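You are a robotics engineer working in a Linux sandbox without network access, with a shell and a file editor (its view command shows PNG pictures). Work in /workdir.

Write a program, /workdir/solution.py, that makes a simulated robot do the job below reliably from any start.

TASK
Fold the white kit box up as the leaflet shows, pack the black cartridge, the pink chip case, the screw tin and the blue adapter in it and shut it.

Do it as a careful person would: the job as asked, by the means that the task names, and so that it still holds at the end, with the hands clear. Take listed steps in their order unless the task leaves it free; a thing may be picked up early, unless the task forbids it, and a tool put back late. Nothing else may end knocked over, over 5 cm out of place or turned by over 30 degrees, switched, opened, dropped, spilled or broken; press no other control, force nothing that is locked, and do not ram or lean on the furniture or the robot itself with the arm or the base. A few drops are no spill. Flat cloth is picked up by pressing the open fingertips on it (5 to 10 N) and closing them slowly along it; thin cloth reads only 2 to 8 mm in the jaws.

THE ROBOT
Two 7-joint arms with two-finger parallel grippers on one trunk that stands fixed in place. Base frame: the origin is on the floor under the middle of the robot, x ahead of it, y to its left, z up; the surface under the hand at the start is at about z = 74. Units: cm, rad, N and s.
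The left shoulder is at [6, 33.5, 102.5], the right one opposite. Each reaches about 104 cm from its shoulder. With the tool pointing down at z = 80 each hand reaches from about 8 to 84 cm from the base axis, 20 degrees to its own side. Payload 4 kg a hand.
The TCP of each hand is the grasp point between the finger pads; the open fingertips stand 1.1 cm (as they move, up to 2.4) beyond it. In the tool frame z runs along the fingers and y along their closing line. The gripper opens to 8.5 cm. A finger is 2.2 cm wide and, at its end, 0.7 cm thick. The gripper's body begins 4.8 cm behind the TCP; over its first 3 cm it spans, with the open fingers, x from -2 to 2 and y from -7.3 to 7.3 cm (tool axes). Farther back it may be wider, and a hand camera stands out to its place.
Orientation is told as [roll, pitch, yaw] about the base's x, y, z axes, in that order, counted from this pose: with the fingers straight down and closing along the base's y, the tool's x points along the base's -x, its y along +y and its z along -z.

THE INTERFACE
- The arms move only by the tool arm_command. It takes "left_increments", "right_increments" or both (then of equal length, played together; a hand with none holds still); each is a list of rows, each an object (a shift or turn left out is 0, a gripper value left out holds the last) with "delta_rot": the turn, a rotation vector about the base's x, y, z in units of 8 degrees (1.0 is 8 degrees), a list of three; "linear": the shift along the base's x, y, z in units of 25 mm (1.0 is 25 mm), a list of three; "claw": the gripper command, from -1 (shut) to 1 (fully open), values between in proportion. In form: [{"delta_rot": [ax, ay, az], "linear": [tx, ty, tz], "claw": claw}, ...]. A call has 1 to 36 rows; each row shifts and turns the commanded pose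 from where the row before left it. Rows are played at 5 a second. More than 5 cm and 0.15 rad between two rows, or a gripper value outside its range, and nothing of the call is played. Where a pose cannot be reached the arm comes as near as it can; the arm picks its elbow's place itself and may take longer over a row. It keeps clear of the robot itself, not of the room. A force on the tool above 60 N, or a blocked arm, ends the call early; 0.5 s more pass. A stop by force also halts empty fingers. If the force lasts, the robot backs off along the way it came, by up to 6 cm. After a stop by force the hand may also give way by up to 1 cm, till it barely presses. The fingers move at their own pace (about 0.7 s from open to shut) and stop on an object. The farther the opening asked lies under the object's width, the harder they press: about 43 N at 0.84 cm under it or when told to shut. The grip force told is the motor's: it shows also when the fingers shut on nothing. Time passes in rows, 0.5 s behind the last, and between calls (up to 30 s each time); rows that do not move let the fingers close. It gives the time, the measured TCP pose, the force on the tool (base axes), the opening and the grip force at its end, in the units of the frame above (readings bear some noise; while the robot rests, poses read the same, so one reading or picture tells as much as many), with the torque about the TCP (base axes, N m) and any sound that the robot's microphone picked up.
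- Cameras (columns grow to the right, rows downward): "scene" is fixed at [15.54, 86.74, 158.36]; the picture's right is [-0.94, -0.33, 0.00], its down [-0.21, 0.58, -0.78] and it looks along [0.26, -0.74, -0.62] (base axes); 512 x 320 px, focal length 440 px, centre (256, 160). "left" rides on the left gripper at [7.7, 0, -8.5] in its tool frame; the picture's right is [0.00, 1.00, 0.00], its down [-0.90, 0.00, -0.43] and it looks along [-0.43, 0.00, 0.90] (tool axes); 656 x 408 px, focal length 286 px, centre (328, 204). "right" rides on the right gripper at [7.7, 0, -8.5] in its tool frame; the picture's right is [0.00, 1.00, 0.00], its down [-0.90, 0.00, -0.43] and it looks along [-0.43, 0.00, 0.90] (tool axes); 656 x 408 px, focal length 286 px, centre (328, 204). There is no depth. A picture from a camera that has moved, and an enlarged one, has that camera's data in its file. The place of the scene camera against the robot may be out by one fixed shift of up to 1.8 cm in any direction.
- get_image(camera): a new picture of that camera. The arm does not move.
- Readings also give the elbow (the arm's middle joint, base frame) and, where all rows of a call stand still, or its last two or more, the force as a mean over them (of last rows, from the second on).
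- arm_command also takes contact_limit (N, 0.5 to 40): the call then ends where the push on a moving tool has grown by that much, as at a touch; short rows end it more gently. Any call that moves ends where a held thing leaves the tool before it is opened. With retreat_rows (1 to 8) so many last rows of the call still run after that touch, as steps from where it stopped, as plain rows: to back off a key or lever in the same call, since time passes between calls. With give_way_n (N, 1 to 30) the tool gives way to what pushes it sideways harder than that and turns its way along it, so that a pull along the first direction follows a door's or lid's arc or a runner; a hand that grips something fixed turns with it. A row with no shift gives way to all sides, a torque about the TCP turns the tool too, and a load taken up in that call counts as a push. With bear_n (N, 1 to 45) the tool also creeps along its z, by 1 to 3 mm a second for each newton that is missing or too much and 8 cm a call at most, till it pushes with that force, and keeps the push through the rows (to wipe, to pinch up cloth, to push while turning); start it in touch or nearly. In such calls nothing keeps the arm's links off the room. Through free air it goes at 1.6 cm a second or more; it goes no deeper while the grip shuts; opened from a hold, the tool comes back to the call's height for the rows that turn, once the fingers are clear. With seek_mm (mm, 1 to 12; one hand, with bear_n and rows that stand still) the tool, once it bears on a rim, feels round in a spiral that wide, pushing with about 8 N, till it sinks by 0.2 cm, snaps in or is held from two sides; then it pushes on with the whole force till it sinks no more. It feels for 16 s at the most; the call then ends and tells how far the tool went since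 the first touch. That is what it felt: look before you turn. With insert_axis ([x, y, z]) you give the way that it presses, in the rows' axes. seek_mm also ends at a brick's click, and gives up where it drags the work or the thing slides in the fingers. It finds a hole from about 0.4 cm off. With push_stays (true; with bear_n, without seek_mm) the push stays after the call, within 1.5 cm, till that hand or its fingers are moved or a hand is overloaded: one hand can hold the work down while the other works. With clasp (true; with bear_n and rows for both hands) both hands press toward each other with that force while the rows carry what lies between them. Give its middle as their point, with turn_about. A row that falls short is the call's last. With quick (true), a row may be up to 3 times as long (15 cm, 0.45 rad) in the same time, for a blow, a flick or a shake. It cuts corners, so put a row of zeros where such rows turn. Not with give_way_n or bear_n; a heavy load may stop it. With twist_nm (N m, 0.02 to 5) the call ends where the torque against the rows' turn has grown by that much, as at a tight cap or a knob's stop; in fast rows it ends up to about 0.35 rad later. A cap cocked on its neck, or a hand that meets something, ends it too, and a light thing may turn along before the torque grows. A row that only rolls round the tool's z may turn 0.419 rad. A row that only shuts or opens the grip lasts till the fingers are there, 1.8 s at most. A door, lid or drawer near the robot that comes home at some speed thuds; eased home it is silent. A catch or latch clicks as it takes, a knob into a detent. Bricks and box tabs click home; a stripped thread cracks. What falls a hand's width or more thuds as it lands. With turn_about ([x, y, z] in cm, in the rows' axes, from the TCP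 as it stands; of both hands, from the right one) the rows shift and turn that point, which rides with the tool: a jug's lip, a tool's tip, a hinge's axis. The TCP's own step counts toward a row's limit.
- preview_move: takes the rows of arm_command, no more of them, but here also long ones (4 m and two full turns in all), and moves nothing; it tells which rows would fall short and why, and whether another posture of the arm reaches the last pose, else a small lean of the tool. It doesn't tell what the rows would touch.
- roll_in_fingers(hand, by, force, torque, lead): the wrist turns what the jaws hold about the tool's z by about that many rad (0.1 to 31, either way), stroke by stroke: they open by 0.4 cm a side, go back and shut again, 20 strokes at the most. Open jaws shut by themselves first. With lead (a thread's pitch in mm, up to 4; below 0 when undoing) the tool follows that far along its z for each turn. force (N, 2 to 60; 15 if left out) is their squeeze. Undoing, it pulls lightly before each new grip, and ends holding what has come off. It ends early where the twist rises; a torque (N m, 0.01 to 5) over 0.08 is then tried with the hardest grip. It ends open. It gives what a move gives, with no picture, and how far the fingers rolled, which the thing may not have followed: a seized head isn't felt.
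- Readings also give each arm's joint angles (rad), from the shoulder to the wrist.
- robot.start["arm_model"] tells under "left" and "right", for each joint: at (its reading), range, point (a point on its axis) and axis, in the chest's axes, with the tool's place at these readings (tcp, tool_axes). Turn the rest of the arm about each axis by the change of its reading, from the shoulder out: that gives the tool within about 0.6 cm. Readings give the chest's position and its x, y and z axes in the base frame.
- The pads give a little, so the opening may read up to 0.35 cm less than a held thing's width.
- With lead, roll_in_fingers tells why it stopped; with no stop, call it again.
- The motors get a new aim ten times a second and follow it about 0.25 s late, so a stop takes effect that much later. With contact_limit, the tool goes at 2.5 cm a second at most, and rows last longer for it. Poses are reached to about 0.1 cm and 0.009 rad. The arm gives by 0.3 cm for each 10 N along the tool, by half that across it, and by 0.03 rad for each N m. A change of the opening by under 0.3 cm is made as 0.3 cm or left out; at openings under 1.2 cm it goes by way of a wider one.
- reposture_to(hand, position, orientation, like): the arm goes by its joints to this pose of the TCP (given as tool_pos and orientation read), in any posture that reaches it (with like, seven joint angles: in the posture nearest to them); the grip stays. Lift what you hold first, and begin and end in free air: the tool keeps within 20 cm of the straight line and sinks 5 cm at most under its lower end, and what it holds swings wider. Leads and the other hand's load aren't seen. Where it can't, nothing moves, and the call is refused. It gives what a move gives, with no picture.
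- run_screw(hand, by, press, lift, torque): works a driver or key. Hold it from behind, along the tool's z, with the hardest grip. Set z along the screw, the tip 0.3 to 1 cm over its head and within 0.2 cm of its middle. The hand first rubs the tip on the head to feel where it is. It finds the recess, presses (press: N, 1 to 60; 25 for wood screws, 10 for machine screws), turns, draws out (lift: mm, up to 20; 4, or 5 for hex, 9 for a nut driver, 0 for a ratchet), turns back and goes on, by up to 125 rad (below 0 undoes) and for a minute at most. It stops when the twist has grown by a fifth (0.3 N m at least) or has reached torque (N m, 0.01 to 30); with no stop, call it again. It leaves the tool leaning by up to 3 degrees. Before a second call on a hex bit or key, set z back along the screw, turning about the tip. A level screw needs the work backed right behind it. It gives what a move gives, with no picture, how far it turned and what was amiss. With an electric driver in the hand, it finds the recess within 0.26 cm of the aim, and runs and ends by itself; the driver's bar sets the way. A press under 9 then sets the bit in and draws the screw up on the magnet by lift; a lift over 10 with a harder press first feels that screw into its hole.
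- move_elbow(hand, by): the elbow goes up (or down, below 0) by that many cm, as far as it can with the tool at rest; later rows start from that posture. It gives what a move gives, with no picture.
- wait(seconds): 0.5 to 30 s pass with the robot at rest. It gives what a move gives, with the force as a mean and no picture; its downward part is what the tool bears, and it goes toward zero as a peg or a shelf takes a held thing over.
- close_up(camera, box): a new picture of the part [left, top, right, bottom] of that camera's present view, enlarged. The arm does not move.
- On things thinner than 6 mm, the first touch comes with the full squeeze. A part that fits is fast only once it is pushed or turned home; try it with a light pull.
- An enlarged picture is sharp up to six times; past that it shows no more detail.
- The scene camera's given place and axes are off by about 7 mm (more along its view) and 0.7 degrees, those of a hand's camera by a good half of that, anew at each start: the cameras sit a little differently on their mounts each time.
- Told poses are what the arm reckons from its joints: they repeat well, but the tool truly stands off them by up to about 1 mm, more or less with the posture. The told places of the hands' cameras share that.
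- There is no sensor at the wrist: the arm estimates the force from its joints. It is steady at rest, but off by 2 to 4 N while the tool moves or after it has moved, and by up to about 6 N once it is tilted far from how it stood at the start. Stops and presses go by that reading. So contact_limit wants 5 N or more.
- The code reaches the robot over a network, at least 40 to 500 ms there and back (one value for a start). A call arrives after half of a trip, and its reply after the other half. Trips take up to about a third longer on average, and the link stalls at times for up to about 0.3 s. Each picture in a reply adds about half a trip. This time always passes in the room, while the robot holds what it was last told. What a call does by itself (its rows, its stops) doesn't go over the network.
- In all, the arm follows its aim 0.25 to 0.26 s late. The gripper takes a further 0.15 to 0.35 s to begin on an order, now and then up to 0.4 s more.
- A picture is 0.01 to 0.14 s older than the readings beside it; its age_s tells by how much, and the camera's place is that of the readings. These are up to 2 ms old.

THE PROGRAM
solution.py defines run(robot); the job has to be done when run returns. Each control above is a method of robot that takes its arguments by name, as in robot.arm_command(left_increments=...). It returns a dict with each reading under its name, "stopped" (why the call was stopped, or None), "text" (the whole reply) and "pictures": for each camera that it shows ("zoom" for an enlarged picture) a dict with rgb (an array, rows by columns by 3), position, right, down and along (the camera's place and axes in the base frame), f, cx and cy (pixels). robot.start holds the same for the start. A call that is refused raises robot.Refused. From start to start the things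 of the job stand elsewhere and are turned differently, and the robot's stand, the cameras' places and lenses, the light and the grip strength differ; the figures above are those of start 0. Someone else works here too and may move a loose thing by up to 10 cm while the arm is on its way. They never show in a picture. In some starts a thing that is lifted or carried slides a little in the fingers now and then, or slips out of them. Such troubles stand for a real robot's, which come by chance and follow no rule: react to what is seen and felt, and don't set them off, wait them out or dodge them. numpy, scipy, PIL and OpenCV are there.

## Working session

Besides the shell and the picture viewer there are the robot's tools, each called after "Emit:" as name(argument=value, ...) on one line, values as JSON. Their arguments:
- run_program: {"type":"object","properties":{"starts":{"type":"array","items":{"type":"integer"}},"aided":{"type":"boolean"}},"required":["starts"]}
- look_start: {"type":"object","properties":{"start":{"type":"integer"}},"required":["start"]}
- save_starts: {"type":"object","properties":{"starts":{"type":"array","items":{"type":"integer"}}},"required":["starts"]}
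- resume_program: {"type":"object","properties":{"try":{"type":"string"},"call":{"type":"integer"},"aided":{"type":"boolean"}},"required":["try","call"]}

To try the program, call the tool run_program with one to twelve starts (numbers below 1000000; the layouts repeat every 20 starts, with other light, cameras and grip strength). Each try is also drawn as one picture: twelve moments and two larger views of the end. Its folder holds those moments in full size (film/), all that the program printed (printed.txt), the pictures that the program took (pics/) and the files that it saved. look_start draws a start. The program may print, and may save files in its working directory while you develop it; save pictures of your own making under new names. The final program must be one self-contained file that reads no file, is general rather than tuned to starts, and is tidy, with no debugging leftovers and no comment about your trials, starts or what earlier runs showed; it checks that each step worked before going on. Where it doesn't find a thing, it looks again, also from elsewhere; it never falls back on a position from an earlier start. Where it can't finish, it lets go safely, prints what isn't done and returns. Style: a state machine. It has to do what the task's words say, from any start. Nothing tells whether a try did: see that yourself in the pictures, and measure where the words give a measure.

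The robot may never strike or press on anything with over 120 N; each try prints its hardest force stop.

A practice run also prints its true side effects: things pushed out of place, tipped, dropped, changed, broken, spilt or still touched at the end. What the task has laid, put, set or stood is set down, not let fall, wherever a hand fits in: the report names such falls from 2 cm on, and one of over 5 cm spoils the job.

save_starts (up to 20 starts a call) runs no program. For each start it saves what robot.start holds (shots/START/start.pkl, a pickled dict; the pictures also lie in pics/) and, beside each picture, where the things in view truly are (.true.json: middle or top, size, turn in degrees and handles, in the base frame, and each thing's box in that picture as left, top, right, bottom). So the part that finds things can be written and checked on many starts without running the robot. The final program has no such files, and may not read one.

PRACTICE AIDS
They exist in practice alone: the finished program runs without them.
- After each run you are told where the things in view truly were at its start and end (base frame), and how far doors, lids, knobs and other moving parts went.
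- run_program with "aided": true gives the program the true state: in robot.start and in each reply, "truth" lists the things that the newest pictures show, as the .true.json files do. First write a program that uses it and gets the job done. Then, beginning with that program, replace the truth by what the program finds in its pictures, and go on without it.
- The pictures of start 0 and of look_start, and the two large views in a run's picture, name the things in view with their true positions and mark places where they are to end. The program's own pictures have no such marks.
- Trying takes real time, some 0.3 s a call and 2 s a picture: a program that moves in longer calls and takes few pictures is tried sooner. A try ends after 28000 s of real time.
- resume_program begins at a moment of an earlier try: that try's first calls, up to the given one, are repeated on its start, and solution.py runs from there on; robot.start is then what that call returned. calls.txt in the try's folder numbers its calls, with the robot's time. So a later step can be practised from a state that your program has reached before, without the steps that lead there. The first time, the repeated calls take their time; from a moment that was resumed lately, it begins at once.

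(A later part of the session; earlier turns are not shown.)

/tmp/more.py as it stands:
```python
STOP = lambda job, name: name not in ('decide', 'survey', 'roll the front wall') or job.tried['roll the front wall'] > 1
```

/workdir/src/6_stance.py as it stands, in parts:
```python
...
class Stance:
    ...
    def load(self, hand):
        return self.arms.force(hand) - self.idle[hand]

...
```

Emit:
run_program(starts=[66,69,60,70,61,65,68], aided=true)

```text
start 66: the program ran to its end; ended at 805 s after 391 calls; force stops 0; side effects: none; picture: runs/079_start66/film.png
truly, at the start (base frame, cm): white kit box middle [41.1, 6.1, 74.2], turned 16.0 degrees; black cartridge middle [61.6, 12.4, 74.9], turned 52.0 degrees; white kit box inside top [41.1, 6.3, 74.3], turned 16.0 degrees; pink chip case middle [57.3, 26.7, 75.0], turned 61.0 degrees; screw tin middle [68.5, -22.0, 75.0], turned -26.0 degrees; blue adapter middle [51.5, -30.3, 74.8], turned 10.0 degrees; white kit box right back ear middle [48.9, 18.2, 74.2], turned to 0.0 degrees (shut 90.0, open 0.0); white kit box right lid wing middle [45.4, 27.0, 74.1], turned to 0.0 degrees (shut 90.0, open 0.0); white kit box right side middle [51.5, 9.1, 74.2], turned to -0.0 degrees (shut 90.0, open 0.0); white kit box back wall middle [38.5, 15.3, 74.2], turned to -0.1 degrees (shut 90.0, open 0.0); white kit box lid middle [36.1, 24.0, 74.1], turned to 0.1 degrees (shut 90.0, open 0.0); white kit box inner wall middle [45.1, -7.8, 74.2], turned to 0.0 degrees (shut 90.0, open 0.0); white kit box wall top middle [44.4, -5.5, 74.2], turned to 0.0 degrees (shut 90.0, open 0.0); joystick cover middle [49.5, -43.0, 76.3], turned -88.0 degrees; white kit box lid flap middle [33.7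, 32.3, 74.1], turned to 0.0 degrees (shut 90.0, open 0.0); white kit box front wall middle [43.7, -3.1, 74.2], turned to -0.0 degrees (shut 90.0, open 0.0)
truly, at the end (base frame, cm): white kit box inside top [41.6, 5.6, 74.3], turned -62.0 degrees; white kit box wall top middle [35.2, 2.1, 78.5], turned to 86.2 degrees (shut 90.0, open 0.0); white kit box front wall middle [34.9, 2.0, 76.3], turned to 89.3 degrees (shut 90.0, open 0.0); white kit box inner wall middle [35.6, 2.3, 76.4], turned to 92.8 degrees (shut 90.0, open 0.0); white kit box lid flap middle [35.9, 2.5, 76.3], turned to 88.1 degrees (shut 90.0, open 0.0); white kit box lid middle [41.9, 5.8, 78.2], turned to 92.0 degrees (shut 90.0, open 0.0); white kit box back wall middle [48.0, 9.1, 76.3], turned to 89.7 degrees (shut 90.0, open 0.0); white kit box right lid wing middle [45.6, -1.4, 76.6], turned to 96.8 degrees (shut 90.0, open 0.0); white kit box left lid wing middle [37.9, 12.8, 76.6], turned to 93.1 degrees (shut 90.0, open 0.0); white kit box right side middle [45.6, -2.1, 76.3], turned to 89.2 degrees (shut 90.0, open 0.0); white kit box left side middle [37.3, 13.2, 76.3], turned to 89.2 degrees (shut 90.0, open 0.0); leaflet middle [87.5, -10.3, 87.3], turned -84.0 degrees; blue rig board middle [63.3, 52.0, 75.1], turned -92.0 degrees
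truly, parts that move: white kit box right back ear turns from 90 (shut) to 0 (open) degrees: 0 at the start, -14.2 to 150.1 on the way, 89.5 at the end; white kit box right lid wing turns from 90 (shut) to 0 (open) degrees: 0 at the start, -0.2 to 168.5 on the way, 96.8 at the end; white kit box right side turns from 90 (shut) to 0 (open) degrees: -0 at the start, -0 to 141.2 on the way, 89.2 at the end; white kit box back wall turns from 90 (shut) to 0 (open) degrees: -0.1 at the start, -0.1 to 90.6 on the way, 89.7 at the end; white kit box lid turns from 90 (shut) to 0 (open) degrees: 0.1 at the start, -0.1 to 92 on the way, 92 at the end; white kit box inner wall turns from 90 (shut) to 0 (open) degrees: 0 at the start, 0 to 104.4 on the way, 92.8 at the end; white kit box wall top turns from 90 (shut) to 0 (open) degrees: 0 at the start, 0 to 98.3 on the way, 86.2 at the end; white kit box lid flap turns from 90 (shut) to 0 (open) degrees: 0 at the start, -0.1 to 104.2 on the way, 88.1 at the end
The box is folded, packed and shut.
calls 391 clock 804.9

start 69: the program ran to its end; ended at 797 s after 385 calls; force stops 0; side effects: none; picture: runs/079_start69/film.png
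truly, at the start (base frame, cm): white kit box middle [37.9, -13.0, 74.1], turned -102.0 degrees; black cartridge middle [34.7, 15.0, 74.9], turned -150.0 degrees; white kit box inside top [38.0, -13.1, 74.3], turned -102.0 degrees; pink chip case middle [55.5, 3.3, 75.0], turned -135.0 degrees; screw tin middle [51.9, -35.4, 75.0], turned -144.0 degrees; blue adapter middle [29.5, -32.4, 74.8], turned 1.0 degrees; joystick cover middle [44.5, -48.0, 76.3], turned -88.0 degrees; white kit box right lid wing middle [54.2, -26.7, 74.1], turned to 0.0 degrees (shut 90.0, open 0.0); white kit box right back ear middle [44.8, -25.6, 74.1], turned to 0.0 degrees (shut 90.0, open 0.0); white kit box lid middle [56.1, -17.0, 74.1], turned to 0.0 degrees (shut 90.0, open 0.0); white kit box lid flap middle [64.5, -18.9, 74.1], turned to 0.0 degrees (shut 90.0, open 0.0); white kit box right side middle [35.5, -23.6, 74.1], turned to 0.0 degrees (shut 90.0, open 0.0); white kit box back wall middle [47.2, -15.1, 74.1], turned to -0.0 degrees (shut 90.0, open 0.0); white kit box left back ear middle [49.5, -4.5, 74.1], turned to 0.0 degrees (shut 90.0, open 0.0); white kit box left lid wing middle [58.4, -7.5, 74.1], turned to 0.0 degrees (shut 90.0, open 0.0); white kit box left side middle [40.2, -2.4, 74.1], turned to 0.0 degrees (shut 90.0, open 0.0)
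truly, at the end (base frame, cm): white kit box middle [38.2, -8.3, 74.1], turned -117.0 degrees; nylon spacer middle [51.1, 41.7, 74.7], turned -90.0 degrees; blue rig board middle [58.3, 47.0, 75.1], turned -92.0 degrees; nylon spacer middle [50.7, 46.0, 74.7], turned -90.0 degrees; joystick cover middle [44.5, -48.0, 76.3], turned -88.0 degrees; green rig board middle [67.3, 47.0, 75.1], turned -87.0 degrees; nylon spacer middle [51.1, 50.3, 74.7], turned -90.0 degrees; white kit box back wall middle [44.9, -11.7, 76.3], turned to 86.5 degrees (shut 90.0, open 0.0); nylon spacer middle [50.7, 54.6, 74.7], turned -90.0 degrees; white kit box right lid wing middle [34.8, -15.7, 77.5], turned to 91.9 degrees (shut 90.0, open 0.0); white kit box lid middle [38.9, -8.6, 79.1], turned to 87.9 degrees (shut 90.0, open 0.0); white kit box right side middle [34.2, -16.0, 76.3], turned to 89.0 degrees (shut 90.0, open 0.0); leaflet middle [86.7, -17.6, 87.3], turned -94.0 degrees; rig base middle [60.5, 63.0, 78.8], turned -90.0 degrees; white kit box left lid wing middle [42.2, -1.2, 77.5], turned to 93.5 degrees (shut 90.0, open 0.0); white kit box lid flap middle [32.6, -5.4, 78.1], turned to 89.6 degrees (shut 90.0, open 0.0)
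truly, parts that move: white kit box right lid wing turns from 90 (shut) to 0 (open) degrees: 0 at the start, 0 to 162 on the way, 91.9 at the end; white kit box right back ear turns from 90 (shut) to 0 (open) degrees: 0 at the start, -25.2 to 143.9 on the way, 89.2 at the end; white kit box lid turns from 90 (shut) to 0 (open) degrees: 0 at the start, 0 to 87.9 on the way, 87.9 at the end; white kit box lid flap turns from 90 (shut) to 0 (open) degrees: 0 at the start, 0 to 97.9 on the way, 89.6 at the end; white kit box right side turns from 90 (shut) to 0 (open) degrees: 0 at the start, 0 to 145.2 on the way, 89 at the end; white kit box back wall turns from 90 (shut) to 0 (open) degrees: -0 at the start, -0.1 to 90.6 on the way, 86.5 at the end; white kit box left back ear turns from 90 (shut) to 0 (open) degrees: 0 at the start, -31.4 to 146.2 on the way, 89.2 at the end; white kit box left lid wing turns from 90 (shut) to 0 (open) degrees: 0 at the start, -1 to 162.6 on the way, 93.5 at the end
shut the lid: the left hand could not reach its pose
The box is folded, packed and shut.
calls 385 clock 797.0

start 60: the program ran to its end; ended at 816 s after 388 calls; force stops 0; side effects: none; picture: runs/079_start60/film.png
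truly, at the start (base frame, cm): white kit box middle [43.8, -5.9, 74.1], turned -100.0 degrees; black cartridge middle [61.0, 23.0, 74.9], turned -94.0 degrees; white kit box inside top [43.9, -5.9, 74.3], turned -100.0 degrees; pink chip case middle [54.3, 14.2, 75.0], turned -179.0 degrees; screw tin middle [54.4, -28.2, 75.0], turned 50.0 degrees; blue adapter middle [40.5, -24.5, 74.8], turned -69.0 degrees; white kit box left side middle [45.7, 4.8, 74.1], turned to 0.0 degrees (shut 90.0, open 0.0); white kit box left back ear middle [55.0, 3.1, 74.1], turned to 0.0 degrees (shut 90.0, open 0.0); white kit box left front ear middle [36.0, 6.4, 74.1], turned to -0.0 degrees (shut 90.0, open 0.0); white kit box right back ear middle [51.3, -18.2, 74.1], turned to 0.0 degrees (shut 90.0, open 0.0); white kit box left lid wing middle [64.1, 0.5, 74.1], turned to 0.0 degrees (shut 90.0, open 0.0); white kit box right side middle [41.9, -16.6, 74.1], turned to 0.0 degrees (shut 90.0, open 0.0); nylon spacer middle [56.1, 41.7, 74.7], turned -90.0 degrees; white kit box right lid wing middle [60.7, -18.9, 74.1], turned to 0.0 degrees (shut 90.0, open 0.0); joystick cover middle [49.5, -48.0, 76.3], turned -88.0 degrees; white kit box back wall middle [53.2, -7.6, 74.1], turned to -0.0 degrees (shut 90.0, open 0.0)
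truly, at the end (base frame, cm): white kit box inside top [38.2, -3.8, 74.3], turned -115.0 degrees; white kit box wall top middle [31.6, -0.8, 78.5], turned to 86.5 degrees (shut 90.0, open 0.0); white kit box front wall middle [31.3, -0.7, 76.3], turned to 89.3 degrees (shut 90.0, open 0.0); white kit box inner wall middle [32.0, -1.0, 76.4], turned to 92.6 degrees (shut 90.0, open 0.0); white kit box lid flap middle [32.3, -1.1, 76.3], turned to 87.9 degrees (shut 90.0, open 0.0); white kit box lid middle [38.6, -4.0, 78.2], turned to 92.2 degrees (shut 90.0, open 0.0); white kit box back wall middle [44.8, -6.8, 76.3], turned to 89.7 degrees (shut 90.0, open 0.0); white kit box right lid wing middle [35.0, -11.2, 76.6], turned to 96.4 degrees (shut 90.0, open 0.0); white kit box left lid wing middle [41.7, 3.5, 76.6], turned to 93.4 degrees (shut 90.0, open 0.0); white kit box right side middle [34.5, -11.6, 76.3], turned to 89.3 degrees (shut 90.0, open 0.0); white kit box left side middle [41.7, 4.2, 76.3], turned to 89.3 degrees (shut 90.0, open 0.0); leaflet middle [87.5, -1.7, 87.3], turned -91.0 degrees; joystick cover middle [49.5, -48.0, 76.3], turned -88.0 degrees; fire button middle [37.5, -44.5, 75.4], turned -90.0 degrees
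truly, parts that move: white kit box left side turns from 90 (shut) to 0 (open) degrees: 0 at the start, 0 to 145.5 on the way, 89.3 at the end; white kit box left back ear turns from 90 (shut) to 0 (open) degrees: 0 at the start, -26.2 to 145.3 on the way, 89.5 at the end; white kit box left front ear turns from 90 (shut) to 0 (open) degrees: -0 at the start, -26.2 to 145.9 on the way, 89.5 at the end; white kit box right back ear turns from 90 (shut) to 0 (open) degrees: 0 at the start, -27.9 to 148.2 on the way, 89.5 at the end; white kit box left lid wing turns from 90 (shut) to 0 (open) degrees: 0 at the start, -0.3 to 163.5 on the way, 93.4 at the end; white kit box right side turns from 90 (shut) to 0 (open) degrees: 0 at the start, 0 to 146.1 on the way, 89.3 at the end; white kit box right lid wing turns from 90 (shut) to 0 (open) degrees: 0 at the start, 0 to 164.4 on the way, 96.4 at the end; white kit box back wall turns from 90 (shut) to 0 (open) degrees: -0 at the start, -0.1 to 90.6 on the way, 89.7 at the end
The box is folded, packed and shut.
calls 388 clock 815.3

start 70: the program ran to its end; ended at 807 s after 380 calls; force stops 0; side effects: none; picture: runs/079_start70/film.png
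truly, at the start (base frame, cm): white kit box middle [44.5, -4.0, 74.1], turned -126.0 degrees; black cartridge middle [50.5, 24.6, 74.9], turned -168.0 degrees; white kit box inside top [44.6, -4.1, 74.3], turned -126.0 degrees; pink chip case middle [64.0, 11.8, 75.0], turned -135.0 degrees; screw tin middle [37.0, -34.5, 75.0], turned 103.0 degrees; blue adapter middle [43.1, -26.4, 74.8], turned 90.0 degrees; white kit box right lid wing middle [54.0, -23.1, 74.1], turned to 0.0 degrees (shut 90.0, open 0.0); white kit box right back ear middle [45.8, -18.3, 74.1], turned to 0.0 degrees (shut 90.0, open 0.0); white kit box lid middle [59.5, -15.0, 74.1], turned to 0.0 degrees (shut 90.0, open 0.0); white kit box back wall middle [52.2, -9.6, 74.1], turned to -0.0 degrees (shut 90.0, open 0.0); white kit box right side middle [38.1, -12.7, 74.1], turned to 0.0 degrees (shut 90.0, open 0.0); white kit box left front ear middle [42.9, 10.5, 74.1], turned to -0.0 degrees (shut 90.0, open 0.0); white kit box lid flap middle [66.5, -20.0, 74.1], turned to 0.0 degrees (shut 90.0, open 0.0); white kit box left side middle [50.9, 4.8, 74.1], turned to 0.0 degrees (shut 90.0, open 0.0); joystick cover middle [44.5, -48.0, 76.3], turned -88.0 degrees; white kit box left lid wing middle [65.5, -7.2, 74.1], turned to 0.0 degrees (shut 90.0, open 0.0)
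truly, at the end (base frame, cm): white kit box inside top [43.1, -2.7, 74.3], turned -119.0 degrees; white kit box wall top middle [36.7, 0.8, 78.5], turned to 86.4 degrees (shut 90.0, open 0.0); white kit box front wall middle [36.5, 1.0, 76.3], turned to 89.3 degrees (shut 90.0, open 0.0); white kit box inner wall middle [37.1, 0.6, 76.4], turned to 92.6 degrees (shut 90.0, open 0.0); white kit box lid flap middle [37.4, 0.5, 76.4], turned to 88.1 degrees (shut 90.0, open 0.0); white kit box lid middle [43.4, -2.9, 78.3], turned to 92.0 degrees (shut 90.0, open 0.0); white kit box back wall middle [49.4, -6.3, 76.3], turned to 89.6 degrees (shut 90.0, open 0.0); white kit box left lid wing middle [47.2, 4.3, 76.6], turned to 93.7 degrees (shut 90.0, open 0.0); white kit box left side middle [47.2, 4.9, 76.3], turned to 89.2 degrees (shut 90.0, open 0.0); white kit box right side middle [38.7, -10.2, 76.3], turned to 89.2 degrees (shut 90.0, open 0.0); leaflet middle [83.7, -14.0, 87.3], turned -91.0 degrees; joystick cover middle [44.5, -48.0, 76.3], turned -88.0 degrees
truly, parts that move: white kit box right lid wing turns from 90 (shut) to 0 (open) degrees: 0 at the start, -1 to 161.3 on the way, 93.3 at the end; white kit box right back ear turns from 90 (shut) to 0 (open) degrees: 0 at the start, -23.8 to 144 on the way, 89.5 at the end; white kit box lid turns from 90 (shut) to 0 (open) degrees: 0 at the start, -0.2 to 92 on the way, 92 at the end; white kit box back wall turns from 90 (shut) to 0 (open) degrees: -0 at the start, -0.1 to 90.6 on the way, 89.6 at the end; white kit box right side turns from 90 (shut) to 0 (open) degrees: 0 at the start, 0 to 144.7 on the way, 89.2 at the end; white kit box left front ear turns from 90 (shut) to 0 (open) degrees: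 -0 at the start, -19.4 to 147.2 on the way, 89.5 at the end; white kit box lid flap turns from 90 (shut) to 0 (open) degrees: 0 at the start, 0 to 100.2 on the way, 88.1 at the end; white kit box left side turns from 90 (shut) to 0 (open) degrees: 0 at the start, 0 to 143.1 on the way, 89.2 at the end
The box is folded, packed and shut.
calls 380 clock 806.7

start 61: the program ran to its end; ended at 913 s after 433 calls; force stops 1, the hardest at 60 N; side effects: none; picture: runs/079_start61/film.png
truly, at the start (base frame, cm): white kit box middle [48.1, 2.3, 74.1], turned -125.0 degrees; black cartridge middle [74.3, 20.2, 74.9], turned 146.0 degrees; white kit box inside top [48.2, 2.2, 74.3], turned -125.0 degrees; pink chip case middle [52.9, 23.5, 75.0], turned -84.0 degrees; screw tin middle [49.1, -18.5, 75.0], turned 178.0 degrees; blue adapter middle [41.7, -22.3, 74.8], turned -99.0 degrees; white kit box left front ear middle [46.2, 16.7, 74.1], turned to -0.0 degrees (shut 90.0, open 0.0); white kit box left side middle [54.2, 11.2, 74.1], turned to 0.0 degrees (shut 90.0, open 0.0); white kit box right back ear middle [49.8, -12.0, 74.1], turned to 0.0 degrees (shut 90.0, open 0.0); white kit box right side middle [41.9, -6.6, 74.1], turned to 0.0 degrees (shut 90.0, open 0.0); white kit box wall top middle [38.1, 9.1, 74.1], turned to -0.0 degrees (shut 90.0, open 0.0); white kit box inner wall middle [36.1, 10.5, 74.1], turned to 0.0 degrees (shut 90.0, open 0.0); white kit box front wall middle [40.2, 7.7, 74.1], turned to -0.0 degrees (shut 90.0, open 0.0); white kit box right lid wing middle [58.0, -16.6, 74.1], turned to 0.0 degrees (shut 90.0, open 0.0); white kit box back wall middle [55.9, -3.2, 74.1], turned to -0.0 degrees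 (shut 90.0, open 0.0); white kit box right front ear middle [33.9, -1.1, 74.1], turned to -0.0 degrees (shut 90.0, open 0.0)
truly, at the end (base frame, cm): white kit box inside top [41.5, 0.2, 74.3], turned -115.0 degrees; white kit box wall top middle [34.9, 3.3, 78.5], turned to 86.2 degrees (shut 90.0, open 0.0); white kit box front wall middle [34.6, 3.4, 76.3], turned to 89.3 degrees (shut 90.0, open 0.0); white kit box inner wall middle [35.3, 3.1, 76.4], turned to 92.9 degrees (shut 90.0, open 0.0); white kit box lid flap middle [35.6, 3.0, 76.2], turned to 87.6 degrees (shut 90.0, open 0.0); white kit box lid middle [41.9, 0.1, 78.2], turned to 92.5 degrees (shut 90.0, open 0.0); white kit box back wall middle [48.1, -2.8, 76.3], turned to 89.8 degrees (shut 90.0, open 0.0); white kit box right lid wing middle [38.3, -7.1, 76.5], turned to 95.9 degrees (shut 90.0, open 0.0); white kit box left lid wing middle [45.0, 7.6, 76.5], turned to 93.9 degrees (shut 90.0, open 0.0); white kit box right side middle [37.8, -7.6, 76.3], turned to 89.3 degrees (shut 90.0, open 0.0); white kit box left side middle [45.0, 8.2, 76.3], turned to 89.3 degrees (shut 90.0, open 0.0); joystick cover middle [54.5, -38.0, 76.3], turned -88.0 degrees; fire button middle [42.5, -34.5, 75.4], turned -90.0 degrees; leaflet middle [93.5, -6.4, 87.3], turned -100.0 degrees; fire button middle [42.5, -40.9, 75.4], turned -90.0 degrees
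truly, parts that move: white kit box left front ear turns from 90 (shut) to 0 (open) degrees: -0 at the start, -21.3 to 144.5 on the way, 89.5 at the end; white kit box left side turns from 90 (shut) to 0 (open) degrees: 0 at the start, 0 to 143.7 on the way, 89.3 at the end; white kit box right back ear turns from 90 (shut) to 0 (open) degrees: 0 at the start, -22.5 to 145.9 on the way, 89.5 at the end; white kit box right side turns from 90 (shut) to 0 (open) degrees: 0 at the start, 0 to 144.2 on the way, 89.3 at the end; white kit box wall top turns from 90 (shut) to 0 (open) degrees: -0 at the start, -0 to 98.7 on the way, 86.2 at the end; white kit box inner wall turns from 90 (shut) to 0 (open) degrees: 0 at the start, -0.2 to 107.7 on the way, 92.9 at the end; white kit box front wall turns from 90 (shut) to 0 (open) degrees: -0 at the start, -0.1 to 90.7 on the way, 89.3 at the end; white kit box right lid wing turns from 90 (shut) to 0 (open) degrees: 0 at the start, 0 to 164.4 on the way, 95.9 at the end
fold a side: a move was stopped (stopped in row 4 (left hand): the force on the tool passed its limit at 60 N (the readings are from after the stop); the commanded pose is now the measured one)
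The box is folded, packed and shut.
calls 433 clock 912.7

start 65: the program ran to its end; ended at 790 s after 386 calls; force stops 0; side effects: none; picture: runs/079_start65/film.png
truly, at the start (base frame, cm): white kit box middle [42.6, -6.8, 74.1], turned -79.0 degrees; black cartridge middle [38.6, 26.4, 74.9], turned -78.0 degrees; white kit box inside top [42.8, -6.8, 74.3], turned -79.0 degrees; pink chip case middle [54.4, 14.9, 75.0], turned 83.0 degrees; screw tin middle [51.4, -25.5, 75.0], turned 44.0 degrees; blue adapter middle [44.1, -25.9, 74.8], turned 17.0 degrees; white kit box right side middle [44.7, -17.4, 74.1], turned to 0.0 degrees (shut 90.0, open 0.0); white kit box right back ear middle [54.0, -15.5, 74.1], turned to 0.0 degrees (shut 90.0, open 0.0); white kit box left back ear middle [49.8, 5.6, 74.1], turned to 0.0 degrees (shut 90.0, open 0.0); white kit box right front ear middle [35.1, -19.3, 74.1], turned to -0.0 degrees (shut 90.0, open 0.0); white kit box left lid wing middle [59.2, 6.5, 74.1], turned to 0.0 degrees (shut 90.0, open 0.0); white kit box right lid wing middle [63.0, -12.8, 74.1], turned to 0.0 degrees (shut 90.0, open 0.0); joystick cover middle [49.5, -43.0, 76.3], turned -88.0 degrees; white kit box back wall middle [52.0, -4.9, 74.1], turned to -0.0 degrees (shut 90.0, open 0.0); white kit box left side middle [40.5, 3.8, 74.1], turned to 0.0 degrees (shut 90.0, open 0.0); fire button middle [37.5, -39.5, 75.4], turned -90.0 degrees
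truly, at the end (base frame, cm): white kit box inside top [38.2, -3.0, 74.3], turned -116.0 degrees; white kit box wall top middle [31.6, 0.2, 78.5], turned to 87.4 degrees (shut 90.0, open 0.0); white kit box front wall middle [31.3, 0.3, 76.3], turned to 89.3 degrees (shut 90.0, open 0.0); white kit box inner wall middle [32.0, 0.0, 76.4], turned to 91.6 degrees (shut 90.0, open 0.0); white kit box lid flap middle [32.3, -0.2, 76.2], turned to 87.6 degrees (shut 90.0, open 0.0); white kit box lid middle [38.5, -3.1, 78.2], turned to 92.6 degrees (shut 90.0, open 0.0); white kit box back wall middle [44.7, -6.1, 76.3], turned to 89.8 degrees (shut 90.0, open 0.0); white kit box right lid wing middle [34.8, -10.4, 76.5], turned to 93.3 degrees (shut 90.0, open 0.0); white kit box right side middle [34.3, -10.7, 76.3], turned to 89.3 degrees (shut 90.0, open 0.0); white kit box left lid wing middle [41.8, 4.3, 76.5], turned to 93.0 degrees (shut 90.0, open 0.0); white kit box left side middle [41.8, 4.9, 76.3], turned to 89.3 degrees (shut 90.0, open 0.0); joystick cover middle [49.5, -43.0, 76.3], turned -88.0 degrees; fire button middle [37.5, -39.5, 75.4], turned -90.0 degrees; leaflet middle [89.2, 6.3, 87.3], turned -93.0 degrees; fire button middle [37.5, -45.9, 75.4], turned -90.0 degrees
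truly, parts that move: white kit box right side turns from 90 (shut) to 0 (open) degrees: 0 at the start, 0 to 146.7 on the way, 89.3 at the end; white kit box right back ear turns from 90 (shut) to 0 (open) degrees: 0 at the start, -28 to 146.8 on the way, 89.5 at the end; white kit box left back ear turns from 90 (shut) to 0 (open) degrees: 0 at the start, -28 to 143.3 on the way, 89.5 at the end; white kit box right front ear turns from 90 (shut) to 0 (open) degrees: -0 at the start, -28 to 144.5 on the way, 89.5 at the end; white kit box left lid wing turns from 90 (shut) to 0 (open) degrees: 0 at the start, -0.7 to 161.6 on the way, 93 at the end; white kit box right lid wing turns from 90 (shut) to 0 (open) degrees: 0 at the start, 0 to 162.6 on the way, 93.3 at the end; white kit box back wall turns from 90 (shut) to 0 (open) degrees: -0 at the start, -0.1 to 90.6 on the way, 89.8 at the end; white kit box left side turns from 90 (shut) to 0 (open) degrees: 0 at the start, -0.1 to 146.7 on the way, 89.3 at the end
The box is folded, packed and shut.
calls 386 clock 789.2

start 68: the program ran to its end; ended at 1039 s after 410 calls; force stops 0; side effects: none; picture: runs/079_start68/film.png
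truly, at the start (base frame, cm): white kit box middle [53.7, -8.6, 74.1], turned -110.0 degrees; black cartridge middle [52.4, 17.5, 74.9], turned -164.0 degrees; white kit box inside top [53.8, -8.6, 74.3], turned -110.0 degrees; pink chip case middle [72.5, 21.5, 75.0], turned -19.0 degrees; screw tin middle [62.7, -30.8, 75.0], turned -146.0 degrees; blue adapter middle [46.8, -35.5, 74.8], turned 154.0 degrees; fire button middle [47.5, -44.5, 75.4], turned -90.0 degrees; white kit box left front ear middle [48.2, 5.0, 74.1], turned to -0.0 degrees (shut 90.0, open 0.0); white kit box right side middle [49.9, -18.7, 74.1], turned to 0.0 degrees (shut 90.0, open 0.0); white kit box right front ear middle [40.7, -15.3, 74.1], turned to -0.0 degrees (shut 90.0, open 0.0); white kit box right back ear middle [58.8, -22.0, 74.1], turned to 0.0 degrees (shut 90.0, open 0.0); fire button middle [47.5, -50.9, 75.4], turned -90.0 degrees; joystick cover middle [59.5, -48.0, 76.3], turned -88.0 degrees; white kit box inner wall middle [40.0, -3.5, 74.1], turned to 0.0 degrees (shut 90.0, open 0.0); white kit box wall top middle [42.3, -4.4, 74.1], turned to -0.0 degrees (shut 90.0, open 0.0); white kit box left side middle [57.4, 1.6, 74.1], turned to 0.0 degrees (shut 90.0, open 0.0)
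truly, at the end (base frame, cm): white kit box inside top [47.8, 2.1, 74.3], turned -134.0 degrees; white kit box wall top middle [42.5, 7.1, 78.5], turned to 85.3 degrees (shut 90.0, open 0.0); white kit box inner wall middle [42.8, 6.9, 76.4], turned to 93.7 degrees (shut 90.0, open 0.0); white kit box front wall middle [42.3, 7.4, 76.3], turned to 89.3 degrees (shut 90.0, open 0.0); white kit box lid flap middle [43.1, 6.6, 76.3], turned to 88.0 degrees (shut 90.0, open 0.0); white kit box lid middle [48.1, 1.9, 78.2], turned to 92.1 degrees (shut 90.0, open 0.0); white kit box back wall middle [53.0, -2.9, 76.3], turned to 89.8 degrees (shut 90.0, open 0.0); white kit box right lid wing middle [42.3, -3.8, 76.6], turned to 94.3 degrees (shut 90.0, open 0.0); white kit box left lid wing middle [53.5, 7.9, 76.6], turned to 93.0 degrees (shut 90.0, open 0.0); white kit box right side middle [41.7, -4.0, 76.3], turned to 89.3 degrees (shut 90.0, open 0.0); white kit box left side middle [53.7, 8.5, 76.3], turned to 89.3 degrees (shut 90.0, open 0.0); leaflet middle [96.3, -20.4, 87.3], turned -93.0 degrees; joystick cover middle [59.5, -48.0, 76.3], turned -88.0 degrees
truly, parts that move: white kit box left front ear turns from 90 (shut) to 0 (open) degrees: -0 at the start, -20.6 to 144.7 on the way, 89.5 at the end; white kit box right side turns from 90 (shut) to 0 (open) degrees: 0 at the start, -0.1 to 145.6 on the way, 89.3 at the end; white kit box right front ear turns from 90 (shut) to 0 (open) degrees: -0 at the start, -26.5 to 145 on the way, 89.5 at the end; white kit box right back ear turns from 90 (shut) to 0 (open) degrees: 0 at the start, -26.4 to 145.5 on the way, 89.5 at the end; white kit box inner wall turns from 90 (shut) to 0 (open) degrees: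 0 at the start, -0.5 to 107.1 on the way, 93.7 at the end; white kit box wall top turns from 90 (shut) to 0 (open) degrees: -0 at the start, -0 to 98.5 on the way, 85.3 at the end; white kit box left side turns from 90 (shut) to 0 (open) degrees: 0 at the start, 0 to 143.5 on the way, 89.3 at the end; white kit box front wall turns from 90 (shut) to 0 (open) degrees: -0 at the start, -0.1 to 90.7 on the way, 89.3 at the end
The box is folded, packed and shut.
calls 410 clock 1037.9
```

```bash
cd /workdir; awk '/== shut/{f=1} f' runs/079_start69/log.txt | cut -c1-260; echo ------; grep -n '==\|!!' runs/079_start61/log.txt | head -30
```

```text
== shut the lid None #352 t=730
#353 L[-9.1 -0.1 22.15|-1 0 -0|j7 129] R[18.1 -0.0 21.98|-0 -3 -1|j7 -22] 
   ~look #355 0.4s q0.82 box(38.5 -8.6 -27.4) sight bl,bl,
#356 L[-7.8 -0.1 9.74|-1 0 1] R[15.4 -0.1 8.01|-1 -3 -0] 
#357 L[-7.8 -0.1 5.70|-0 1 -0] R[15.5 -0.1 3.95|-1 -3 1] 
#358 L[-7.3 -0.1 4.35|-7 3 17] 
   ~look #360 0.3s q0.71 box(38.6 -8.6 -27.3) sight 
#361 R[11.4 -0.2 3.76|1 -3 0]  B=50
#362 R[7.3 -0.1 4.77|3 -4 2]  bl=90 br=90 B=91 L=59
#363 R[7.0 -0.1 4.96|5 -3 2] 
#364 R[6.9 -0.1 4.92|4 -8 23]  L=61
#365 L[-12.7 -0.1 8.16|1 1 -0] 
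#366 R[6.8 -0.0 4.74|4 -4 25]  L=73
   ~look #368 0.3s q0.76 box(38.6 -8.5 -26.1) bl=90/90 br=90/90 B=90/91 L=72/73 sight 
#369 L[-7.3 0.0 4.96|-3 0 -1]  B=88 fp=97
#370 R[6.7 -0.2 4.67|5 -4 25]  B=91 L=80
#371 L[-9.0 -0.4 7.87|1 1 -0]  L=84 fp=95   ! ['left hand out of reach, approached as far as the arm can: row 20 (row 20: the arm would meet the other arm; short by 0.5 cm and 0.0 rad)']
!!  the left hand could not reach its pose
== survey None #371 t=768
#372 L[-9.1 -0.3 23.87|-0 -0 -1|j7 129] R[6.2 -0.4 24.07|1 -2 -1|j7 -31]  B=86 L=88 fp=90 black(37.7 -4.9 1.2 y152) pink(39.5 -13.2 1.3 y-28) screw(43.1 -7.4 1.3 y-52) blue(34.3 -10.4 1.1 y-28)
#373 L[-20.2 35.2 23.84|1 -0 0|j7 175] R[8.0 -22.4 24.05|-0 -3 0|j7 144] 
#376 L[3.1 42.2 23.76|1 2 -0|j7 160] R[27.8 -8.3 23.99|2 -4 -0|j7 149] 
#379 L[-10.2 42.3 23.76|1 0 1|j7 -83] R[19.7 -18.9 24.02|1 -2 1|j7 -91] 
#380 L[-10.2 42.3 23.76|1 0 1|j7 -83] R[19.6 -18.9 24.03|1 -2 1|j7 -91] 
#383 L[-2.1 43.9 23.80|-1 1 -0|j7 -1] R[26.0 -13.5 24.04|-0 -2 1|j7 -13] 
   ~survey #385 12.4s q0.89 box(38.1 -8.4 -27.1) B=87/86 L=89/88 wl=84/94 wr=81/92 fp=95/90 sight 
== draw back None #385 t=797
------
1:== survey None #0 t=0
8:== fold a side left #13 t=19
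27:== fold a side right #34 t=73
38:!!  a move was stopped (stopped in row 4 (left hand): the force on the tool passed its limit at 60 N (the readings are from after the stop); the commanded pose is now the measured one)
39:== survey right #46 t=92
48:== fold a side right #61 t=119
67:== fold ears right #82 t=192
83:== fold ears left #100 t=229
99:== roll the front wall None #118 t=270
147:== slide the box [ 48.2   4.2 -43.7] #169 t=368
157:== lift the lid's edge None #180 t=400
175:== raise the lid None #200 t=436
196:== slide the box [ 46.6   3.9 -23.7] #222 t=500
207:== fold a wing left #234 t=536
237:== fold a wing right #266 t=606
267:== slide the box [ 41.4  -0.2 -24. ] #298 t=680
277:== pack a part black cartridge #309 t=702
296:== pack a part pink chip case #333 t=744
316:== pack a part screw tin #358 t=778
335:== pack a part blue adapter #382 t=823
354:== shut the lid None #406 t=856
377:== draw back None #433 t=913
```

```bash
cd /workdir; awk '/== fold a side/{f=1} /== fold ears/{f=0} f' runs/079_start61/log.txt | cut -c1-200 | head -70; grep -n '==\|!!' runs/079_start68/log.txt
```

```text
== fold a side left #13 t=19
#14 L[-2.2 18.2 11.94|1 0 1|j7 -72] R[2.1 -3.7 12.00|-0 -1 0|j7 164] 
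#15 L[0.1 15.2 11.94|1 1 -2|j7 -75] R[-0.0 -0.6 12.00|-0 -0 0|j7 163] 
   ~look #17 0.5s q0.85 box(48.0 2.2 -34.5) sight pi,
#18 L[0.1 15.1 4.96|2 -2 -1] R[-0.0 -0.4 5.33|-1 -1 -1] 
#19 L[0.0 15.1 1.01|2 -0 -1] R[-0.1 -0.4 1.27|-0 -1 -1] 
#20 L[0.1 15.1 0.01|-1 -1 7] R[-0.0 -0.4 0.69|-0 -11 28] 
   ~look #22 0.4s q0.91 box(48.0 2.3 -34.5) sight pi,
#23 L[0.1 14.6 0.03|0 0 0] R[0.0 -0.4 0.69|-0 -10 27] 
#24 L[0.1 14.0 0.04|-0 11 -1] R[0.0 -0.4 0.68|0 -18 30] 
#25 L[0.1 14.0 0.05|-1 20 2] R[0.0 -0.0 0.68|0 -19 29] 
#26 L[0.1 12.7 3.20|-0 13 4] R[0.0 -0.0 0.68|0 -18 29]  SL=47
#27 L[0.1 15.2 0.06|2 1 -1] R[0.0 -0.0 0.71|0 -4 23]  SL=21
#28 L[0.1 9.8 3.23|1 6 -3] R[0.0 -0.0 0.69|-0 -8 25]  SL=92
#29 L[0.1 7.3 2.06|-3 6 9] R[0.0 -0.0 0.70|1 -4 23]  SL=144 fl=-21 bl=-21
#30 L[0.1 12.5 8.04|0 -1 -2] R[0.0 -0.0 0.71|1 -4 23]  SL=82 fl=-7 bl=-7
#31 L[0.2 12.6 12.06|2 1 -2|j7 -78] R[-0.0 -0.4 11.95|0 -0 -3|j7 143] 
#32 L[0.2 15.2 15.02|0 -2 -0|w8.53 0N|j7 -75] R[-0.1 -0.5 14.93|1 -2 -1|w8.47 0N|j7 162] 
   ~look #34 3.1s q0.88 box(48.0 2.2 -34.6) SL=83/82 fl=-10/-7 bl=-10/-7 sight pi,
== fold a side right #34 t=73
#35 L[0.1 0.7 11.98|0 -0 -3|j7 -91] R[-0.1 -14.9 11.92|-0 0 -0|j7 148] 
   ~look #37 0.5s q0.80 box(48.1 2.2 -34.7) sight sc,bl,
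#38 L[0.2 0.7 5.32|-0 -0 -0] R[-0.1 -14.9 4.90|-0 0 -0] 
#39 L[0.1 0.6 1.30|1 1 1] R[-0.1 -14.9 0.95|1 -0 1] 
#40 L[0.1 0.6 0.69|-8 1 25] R[-0.1 -14.9 -0.01|1 -3 9] 
   ~look #42 0.3s q0.78 box(48.0 2.2 -34.9) sight 
#43 L[0.2 0.7 0.69|-9 1 29] R[-0.1 -14.5 -0.02|0 -2 1] 
#44 L[0.2 0.7 0.69|-9 5 29] R[-0.0 -14.0 0.01|1 -16 7] 
#45 L[0.3 0.8 0.67|-9 10 29] R[-0.0 -13.9 0.03|-0 -31 15] 
#46 L[0.6 0.8 0.76|2 0 0] R[-0.0 -13.5 0.04|0 1 -1]  box(48.8 2.7 0.1 y-36)   ! ['stopped in row 4 (left hand): the force on the tool passed its limit at 60 N (the readings are from after the stop); t
!!  a move was stopped (stopped in row 4 (left hand): the force on the tool passed its limit at 60 N (the readings are from after the stop); the commanded pose is now the measured one)
== survey right #46 t=92
#47 L[0.6 0.8 23.99|0 -1 -1|j7 -76] R[0.0 -13.5 24.11|-0 -2 -1|j7 156] 
#48 L[-26.8 17.5 24.02|2 1 -2|j7 175] R[9.8 -34.7 24.00|-0 0 -0|j7 133] 
#49 L[-26.8 17.5 24.01|2 1 -2|j7 175] R[9.8 -34.7 24.01|-0 0 -0|j7 133] 
#52 L[-4.8 27.9 23.98|-1 2 -2|j7 161] R[27.2 -17.8 24.03|2 -2 -1|j7 146] 
#55 L[-18.0 26.0 24.04|2 0 0|j7 -83] R[20.8 -29.4 24.06|0 0 -1|j7 -94] 
#56 L[-18.0 26.0 24.01|2 0 -0|j7 -83] R[20.8 -29.4 24.04|0 1 -1|j7 -94] 
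#59 L[-10.3 29.0 24.00|0 0 -3|j7 -1] R[26.2 -23.2 23.99|0 0 -2|j7 -16] 
   ~survey #61 32.5s q0.89 box(48.7 2.7 -35.9) SL=85/82 bl=-8/-7 sight bl,pi,sc,bl,
== fold a side right #61 t=119
#62 L[-2.0 3.7 12.00|1 1 -4|j7 -79] R[2.3 -18.0 12.03|0 -1 -2|j7 147] 
#63 L[0.3 0.5 11.93|1 -1 -1|j7 -83] R[-0.1 -14.9 12.04|0 -1 0|j7 145] 
   ~look #65 0.5s q0.79 box(48.7 2.7 -35.9) sight sc,bl,
#66 L[0.0 0.6 5.37|3 -1 -2] R[-0.1 -14.8 5.04|-0 1 0] 
#67 L[0.0 0.6 1.36|2 1 0] R[-0.0 -14.8 0.98|-0 -1 -0] 
#68 L[0.1 0.6 0.71|-5 2 25] R[-0.0 -14.8 -0.01|0 -3 8] 
   ~look #70 0.3s q0.72 box(48.7 2.8 -35.8) sight 
#71 L[0.1 0.6 0.71|-7 2 29] R[-0.0 -14.4 0.01|-0 -2 -1] 
#72 L[0.1 0.6 0.71|-6 6 29] R[-0.0 -14.0 0.02|-1 -17 4] 
#73 L[0.3 0.8 0.68|-5 11 27] R[0.0 -13.8 0.01|0 -30 15] 
#74 L[0.5 0.9 0.68|-1 12 25] R[0.0 -12.2 2.98|1 -17 8]  SR=44 box(49.4 3.1 0.1 y-37)
#75 L[0.5 0.9 0.70|-2 5 26] R[-0.0 -14.8 0.04|-1 -1 -1]  SR=18
#76 L[0.5 0.9 0.69|-1 7 25] R[0.1 -9.3 3.25|1 -4 -1]  SR=88
#77 L[0.5 0.9 0.70|-1 4 25] R[0.1 -6.6 2.02|0 -5 10]  SR=144 fr=-22 br=-22
#78 L[0.5 0.9 0.70|-1 4 25] R[-0.0 -12.1 8.04|1 1 -1]  SR=82 fr=-8 br=-8
#79 L[0.0 0.6 12.07|2 1 -3|j7 -62] R[0.0 -12.2 12.08|1 0 -3|j7 147] 
#80 L[0.1 0.6 15.11|3 2 -2|w8.53 0N|j7 -84] R[0.0 -14.9 15.01|0 2 -1|w8.53 0N|j7 146] 
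   ~look #82 4.3s q0.83 box(49.3 3.1 -37.0) SR=84/82 fr=-9/-8 br=-9/-8 sight sc,bl,
1:== survey None #0 t=0
8:== fold a side left #13 t=24
26:== fold a side right #33 t=82
44:== slide the box [ 54.1  -8.6 -13.6] #53 t=132
53:== fold ears right #63 t=161
69:== fold ears left #81 t=205
85:== roll the front wall None #99 t=252
132:== slide the box [ 46.9   1.9 -43. ] #148 t=370
142:== lift the lid's edge None #159 t=408
159:== raise the lid None #178 t=446
180:== slide the box [ 47.1   1.8 -22.9] #200 t=520
191:== fold a wing left #212 t=563
220:== fold a wing right #243 t=648
249:== slide the box [ 47.6   1.8 -43.2] #274 t=736
259:== pack a part black cartridge #285 t=764
278:== pack a part pink chip case #309 t=810
299:== pack a part screw tin #335 t=867
318:== pack a part blue adapter #359 t=918
337:== shut the lid None #383 t=968
360:== draw back None #410 t=1038
```

```bash
cd /workdir; cat > /tmp/j.py <<'E'
import pickle,glob,sys,numpy as np
for d in sorted(sum([glob.glob(g) for g in sys.argv[1:]],[])):
    L=pickle.load(open(d+'/log.pkl','rb'))
    es=[e for e in L if e.get('state')=='shut the lid' and e.get('what')=='arm_command']
    if len(es)<11: continue
    e=es[10]
    print(d[5:], 'L',np.round(e['left_joint angles'],1),np.round(e['left_elbow']),np.round(e['left_tool_pos'][:2]),'R',np.round(e['right_joint angles'],1),np.round(e['right_elbow']),np.round(e['right_tool_pos'][:2]))
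E
python3 /tmp/j.py 'runs/079_*' 'runs/078_*'; grep -h -A30 '== shut' runs/07[189]_*/log.txt | grep '~look' | grep 'L=9\|L=8[5-9]' | cut -c1-140; cat v/resm.py
```

```text
078_start60 L [ 0.3  0.8 -0.4  1.5  0.2  1.1 -0.6] [ 37.  25. 130.] [44.  8.] R [ 0.8  0.8 -0.4  1.6  0.4  0.8  1.6] [ 26. -12. 133.] [29. 11.]
078_start61 L [-0.3  1.1 -1.4  1.8  1.2  1.3  2.5] [ 42.  44. 120.] [45. 14.] R [ 0.7  1.   0.5  1.1 -0.8  1.3 -0.9] [ 34. -10. 124.] [55.  3.]
078_start62 L [ 0.2  0.9 -0.4  1.4  0.   1.1 -1. ] [ 38.  27. 129.] [48.  5.] R [ 0.2  0.9 -1.   1.9  0.9  1.   2. ] [ 38. -27. 130.] [35. -1.]
078_start63 L [ 0.3  1.  -0.4  1.1  0.   1.1 -1.4] [ 40.  23. 125.] [55. -2.] R [-0.4  0.8 -1.3  2.1  1.   1.   2.5] [ 34. -45. 131.] [ 41. -17.]
078_start65 L [ 0.9  0.6 -0.   1.9  0.   0.6  2.6] [ 22.  16. 137.] [33.  1.] R [-0.1  1.4 -1.5  1.4 -2.1 -1.5  1.6] [ 47. -37. 111.] [46. -4.]
078_start67 L [-0.4  0.9 -1.2  2.   1.   1.   2.6] [ 35.  46. 131.] [42. 17.] R [ 0.5  1.   0.2  1.1 -0.5  1.2 -1.1] [ 36. -15. 126.] [56.  2.]
078_start68 L [ 0.6  1.   0.1  1.  -0.4  1.2 -1.2] [ 37.  15. 125.] [55. -7.] R [ 0.6  0.6  0.3  1.9 -0.3  0.7 -2.3] [ 27. -20. 137.] [ 46. -18.]
078_start70 L [ 0.3  0.8 -0.2  1.6  0.   1.1 -0.5] [ 34.  25. 133.] [43. 11.] R [ 0.9  0.7 -0.4  1.6  0.3  0.8  1.8] [ 24. -12. 134.] [28. 11.]
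079_start60 L [ 0.3  0.9 -1.   1.9  0.9  1.   1.8] [ 38.  25. 129.] [32. -1.] R [ 0.4  0.8 -0.1  1.5 -0.2  1.  -0.7] [ 34. -23. 132.] [45. -7.]
079_start61 L [ 0.2  0.9 -1.1  1.9  1.   1.   1.9] [ 38.  29. 129.] [35.  3.] R [ 0.2  0.9 -0.4  1.3  0.1  1.1 -1. ] [ 39. -26. 128.] [48. -3.]
079_start65 L [ 0.4  0.8 -0.9  1.9  0.8  0.8  2. ] [ 34.  23. 133.] [32. -0.] R [ 0.5  0.8  0.1  1.6 -0.4  1.  -0.6] [ 32. -19. 132.] [45. -6.]
079_start66 L [-0.1  1.  -1.   1.5  0.6  1.1 -1.4] [ 42.  39. 124.] [48.  9.] R [ 0.4  0.8 -0.8  1.8  0.8  0.9  2.1] [ 35. -23. 131.] [35.  2.]
079_start68 L [-0.   1.  -1.1  1.8  1.   1.1  2.4] [ 40.  35. 126.] [43.  7.] R [ 0.4  0.9  0.   1.3 -0.4  1.1 -1. ] [ 37. -20. 128.] [53. -3.]
079_start69 L [ 0.6  0.8 -0.7  1.7  0.6  0.8  2.1] [ 31.  18. 133.] [32. -5.] R [ 0.8  0.9  0.7  1.6 -0.8  1.2 -0.2] [ 30. -12. 130.] [ 45. -12.]
079_start70 L [ 0.2  0.9 -1.   1.8  0.9  1.   2.1] [ 37.  27. 130.] [37.  1.] R [ 0.3  0.9 -0.1  1.4 -0.2  1.1 -0.8] [ 36. -24. 130.] [50. -6.]
   ~look #369 1.6s q0.86 box(39.9 -1.8 -25.8) L=85/86 fp=90/93 sight 
   ~look #375 7.4s q0.94 box(39.9 -1.6 -25.8) L=92/94 sight 
   ~look #359 1.2s q0.88 box(39.9 1.3 27.5) L=85/86 fp=90/92 sight 
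   ~look #365 7.1s q0.93 box(39.8 1.3 27.3) L=93/94 sight 
   ~look #363 8.1s q0.93 box(44.9 -13.4 61.9) L=93/92 sight 
   ~look #379 1.6s q0.87 box(39.1 2.7 22.5) L=86/85 fp=90/94 sight 
   ~look #385 8.2s q0.93 box(39.2 2.5 22.6) L=92/92 sight 
   ~look #386 7.4s q0.90 box(48.8 16.4 -66.1) L=92/92 sight 
   ~look #360 7.4s q0.93 box(47.1 -17.2 69.3) L=92/92 sight 
   ~look #368 1.6s q0.89 box(37.9 -1.2 -23.8) L=86/86 fp=90/93 sight 
   ~look #374 7.9s q0.90 box(37.9 -1.1 -23.5) L=95/93 sight 
   ~look #372 1.6s q0.75 box(36.6 -1.3 -21.3) L=89/86 fp=90/92 sight 
   ~look #378 7.9s q0.91 box(36.6 -1.4 -21.3) L=92/93 sight 
   ~look #359 1.5s q0.87 box(40.6 1.2 24.6) L=85/86 fp=90/92 sight 
   ~look #365 7.6s q0.92 box(40.7 1.2 24.5) L=94/94 sight 
   ~look #344 1.2s q0.88 box(41.9 -0.5 25.2) L=85/86 fp=90/93 sight 
   ~look #350 7.3s q0.94 box(41.9 -0.5 25.3) L=93/93 sight 
   ~look #349 7.7s q0.93 box(37.6 -1.0 -21.2) L=94/93 sight 
   ~look #399 1.6s q0.82 box(46.8 -16.3 61.5) L=86/84 fp=90/95 sight 
   ~look #405 8.0s q0.90 box(46.7 -16.3 61.6) B=88/90 L=94/92 sight 
   ~look #452 1.3s q0.92 box(35.9 9.4 -7.9) L=85/85 fp=90/94 sight 
   ~look #458 7.3s q0.94 box(35.9 9.4 -8.1) L=93/92 sight 
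   ~look #450 1.5s q0.88 box(49.9 8.9 -48.3) L=85/84 fp=90/94 sight 
   ~look #456 6.7s q0.92 box(50.0 9.0 -48.2) L=93/92 sight 
   ~look #355 1.4s q0.90 box(41.4 1.9 26.3) L=85/84 fp=90/94 sight 
   ~look #361 7.7s q0.93 box(41.2 1.9 26.3) L=92/92 sight 
   ~look #385 7.7s q0.90 box(49.9 -7.5 45.8) B=88/90 L=94/92 sight 
   ~look #449 7.7s q0.93 box(39.2 -1.4 -16.9) L=92/92 sight 
   ~look #425 7.2s q0.91 box(51.0 7.4 -49.3) L=92/92 sight 
   ~look #414 7.5s q0.93 box(50.6 -12.9 50.6) L=93/92 sight 
   ~look #421 1.5s q0.88 box(35.2 11.3 -1.7) L=86/85 fp=90/94 sight 
   ~look #427 6.9s q0.93 box(35.1 11.3 -1.5) L=92/92 sight 
   ~look #382 1.1s q0.82 box(38.1 -3.8 -25.5) L=85/85 fp=90/94 sight 
   ~look #388 6.1s q0.94 box(38.1 -3.8 -25.1) L=92/92 sight 
   ~look #427 1.3s q0.91 box(41.4 0.3 -24.2) L=85/84 fp=90/95 sight 
   ~look #433 7.2s q0.93 box(41.4 0.3 -24.3) L=93/92 sight 
   ~look #380 1.1s q0.90 box(38.1 -3.0 -25.4) L=85/84 fp=90/94 sight 
   ~look #386 6.2s q0.94 box(38.1 -3.0 -25.6) L=92/93 sight 
   ~look #385 1.1s q0.88 box(41.7 5.7 28.5) L=85/84 fp=90/95 sight 
   ~look #391 6.9s q0.92 box(41.6 5.6 28.5) L=92/92 sight 
   ~look #404 1.2s q0.91 box(47.8 2.2 -43.5) L=85/84 fp=90/95 sight 
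   ~look #410 7.3s q0.92 box(47.8 2.3 -43.5) L=93/92 sight 
   ~look #374 1.1s q0.90 box(43.2 -2.6 -28.9) L=86/84 fp=90/95 sight 
   ~look #380 5.8s q0.88 box(43.0 -2.6 -28.9) L=94/92 sight 
"""resm.py more.py 'STATE' RUN...: dev solution that resumes any of these runs at the first STATE (or RUN:CALL); prints the calls"""
import sys,pickle,subprocess,os,re,numpy as np
f=lambda d:{k:np.round(v,4).tolist() for k,v in d.items()}
S=[]
for run in sys.argv[3:]:
    if ':' in run: run,call=run.split(':'); call=int(call)
    else: call=int(re.search(r'== '+sys.argv[2]+r'.*#(\d+)',open(f'/workdir/runs/{run}/log.txt').read()).group(1))
    L=pickle.load(open(f'/workdir/runs/{run}/log.pkl','rb'))
    e=[e for e in L if e['what'].startswith('eyes.') and e['call']>=call][0]
    r=[x for x in L if 'left_tool_pos' in x and x['call']<=call][-1]
    S.append(dict(key=list(r['left_tool_pos'])+list(r['right_tool_pos']),pose=np.round(e['pose'],3).tolist(),angle=f(e['angle']),parts=f(e['parts']),mounts=f(e['mounts']),wood=f(e['wood']),front=float([x for x in L if x['what']=='eyes.look'][0]['pose'][0]-19)))
    print(run,call)
src=f'''
_init = Job.__init__
def _resumed(self, robot):
    _init(self, robot)
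    r = self.arms.reading
    e = min({S}, key=lambda e: length(np.r_[r['left_tool_pos'], r['right_tool_pos']] - e['key']))
    self.box.pose = np.array(e['pose']); self.box.angle = e['angle']
    self.parts.update({{k: np.array(v) for k, v in e['parts'].items()}})
    for h, m in e['mounts'].items(): self.eyes.mounts[h][:] = m
    self.eyes.wood.update(e['wood'])
    t = self.eyes.table; t.front = e['front']; t.taken = lambda p: np.zeros(p.shape[:-1], bool)
    first = [globals().get('FIRST', 'decide')]
    self.states['survey'] = lambda: first.pop() if first and first[0] != 'survey' else self.survey()
Job.__init__ = _resumed
'''+open(sys.argv[1]).read()
open('/tmp/extra.py','w').write(src); subprocess.run(['/workdir/build','dev','/tmp/extra.py'],env=dict(os.environ,V='0'))
```

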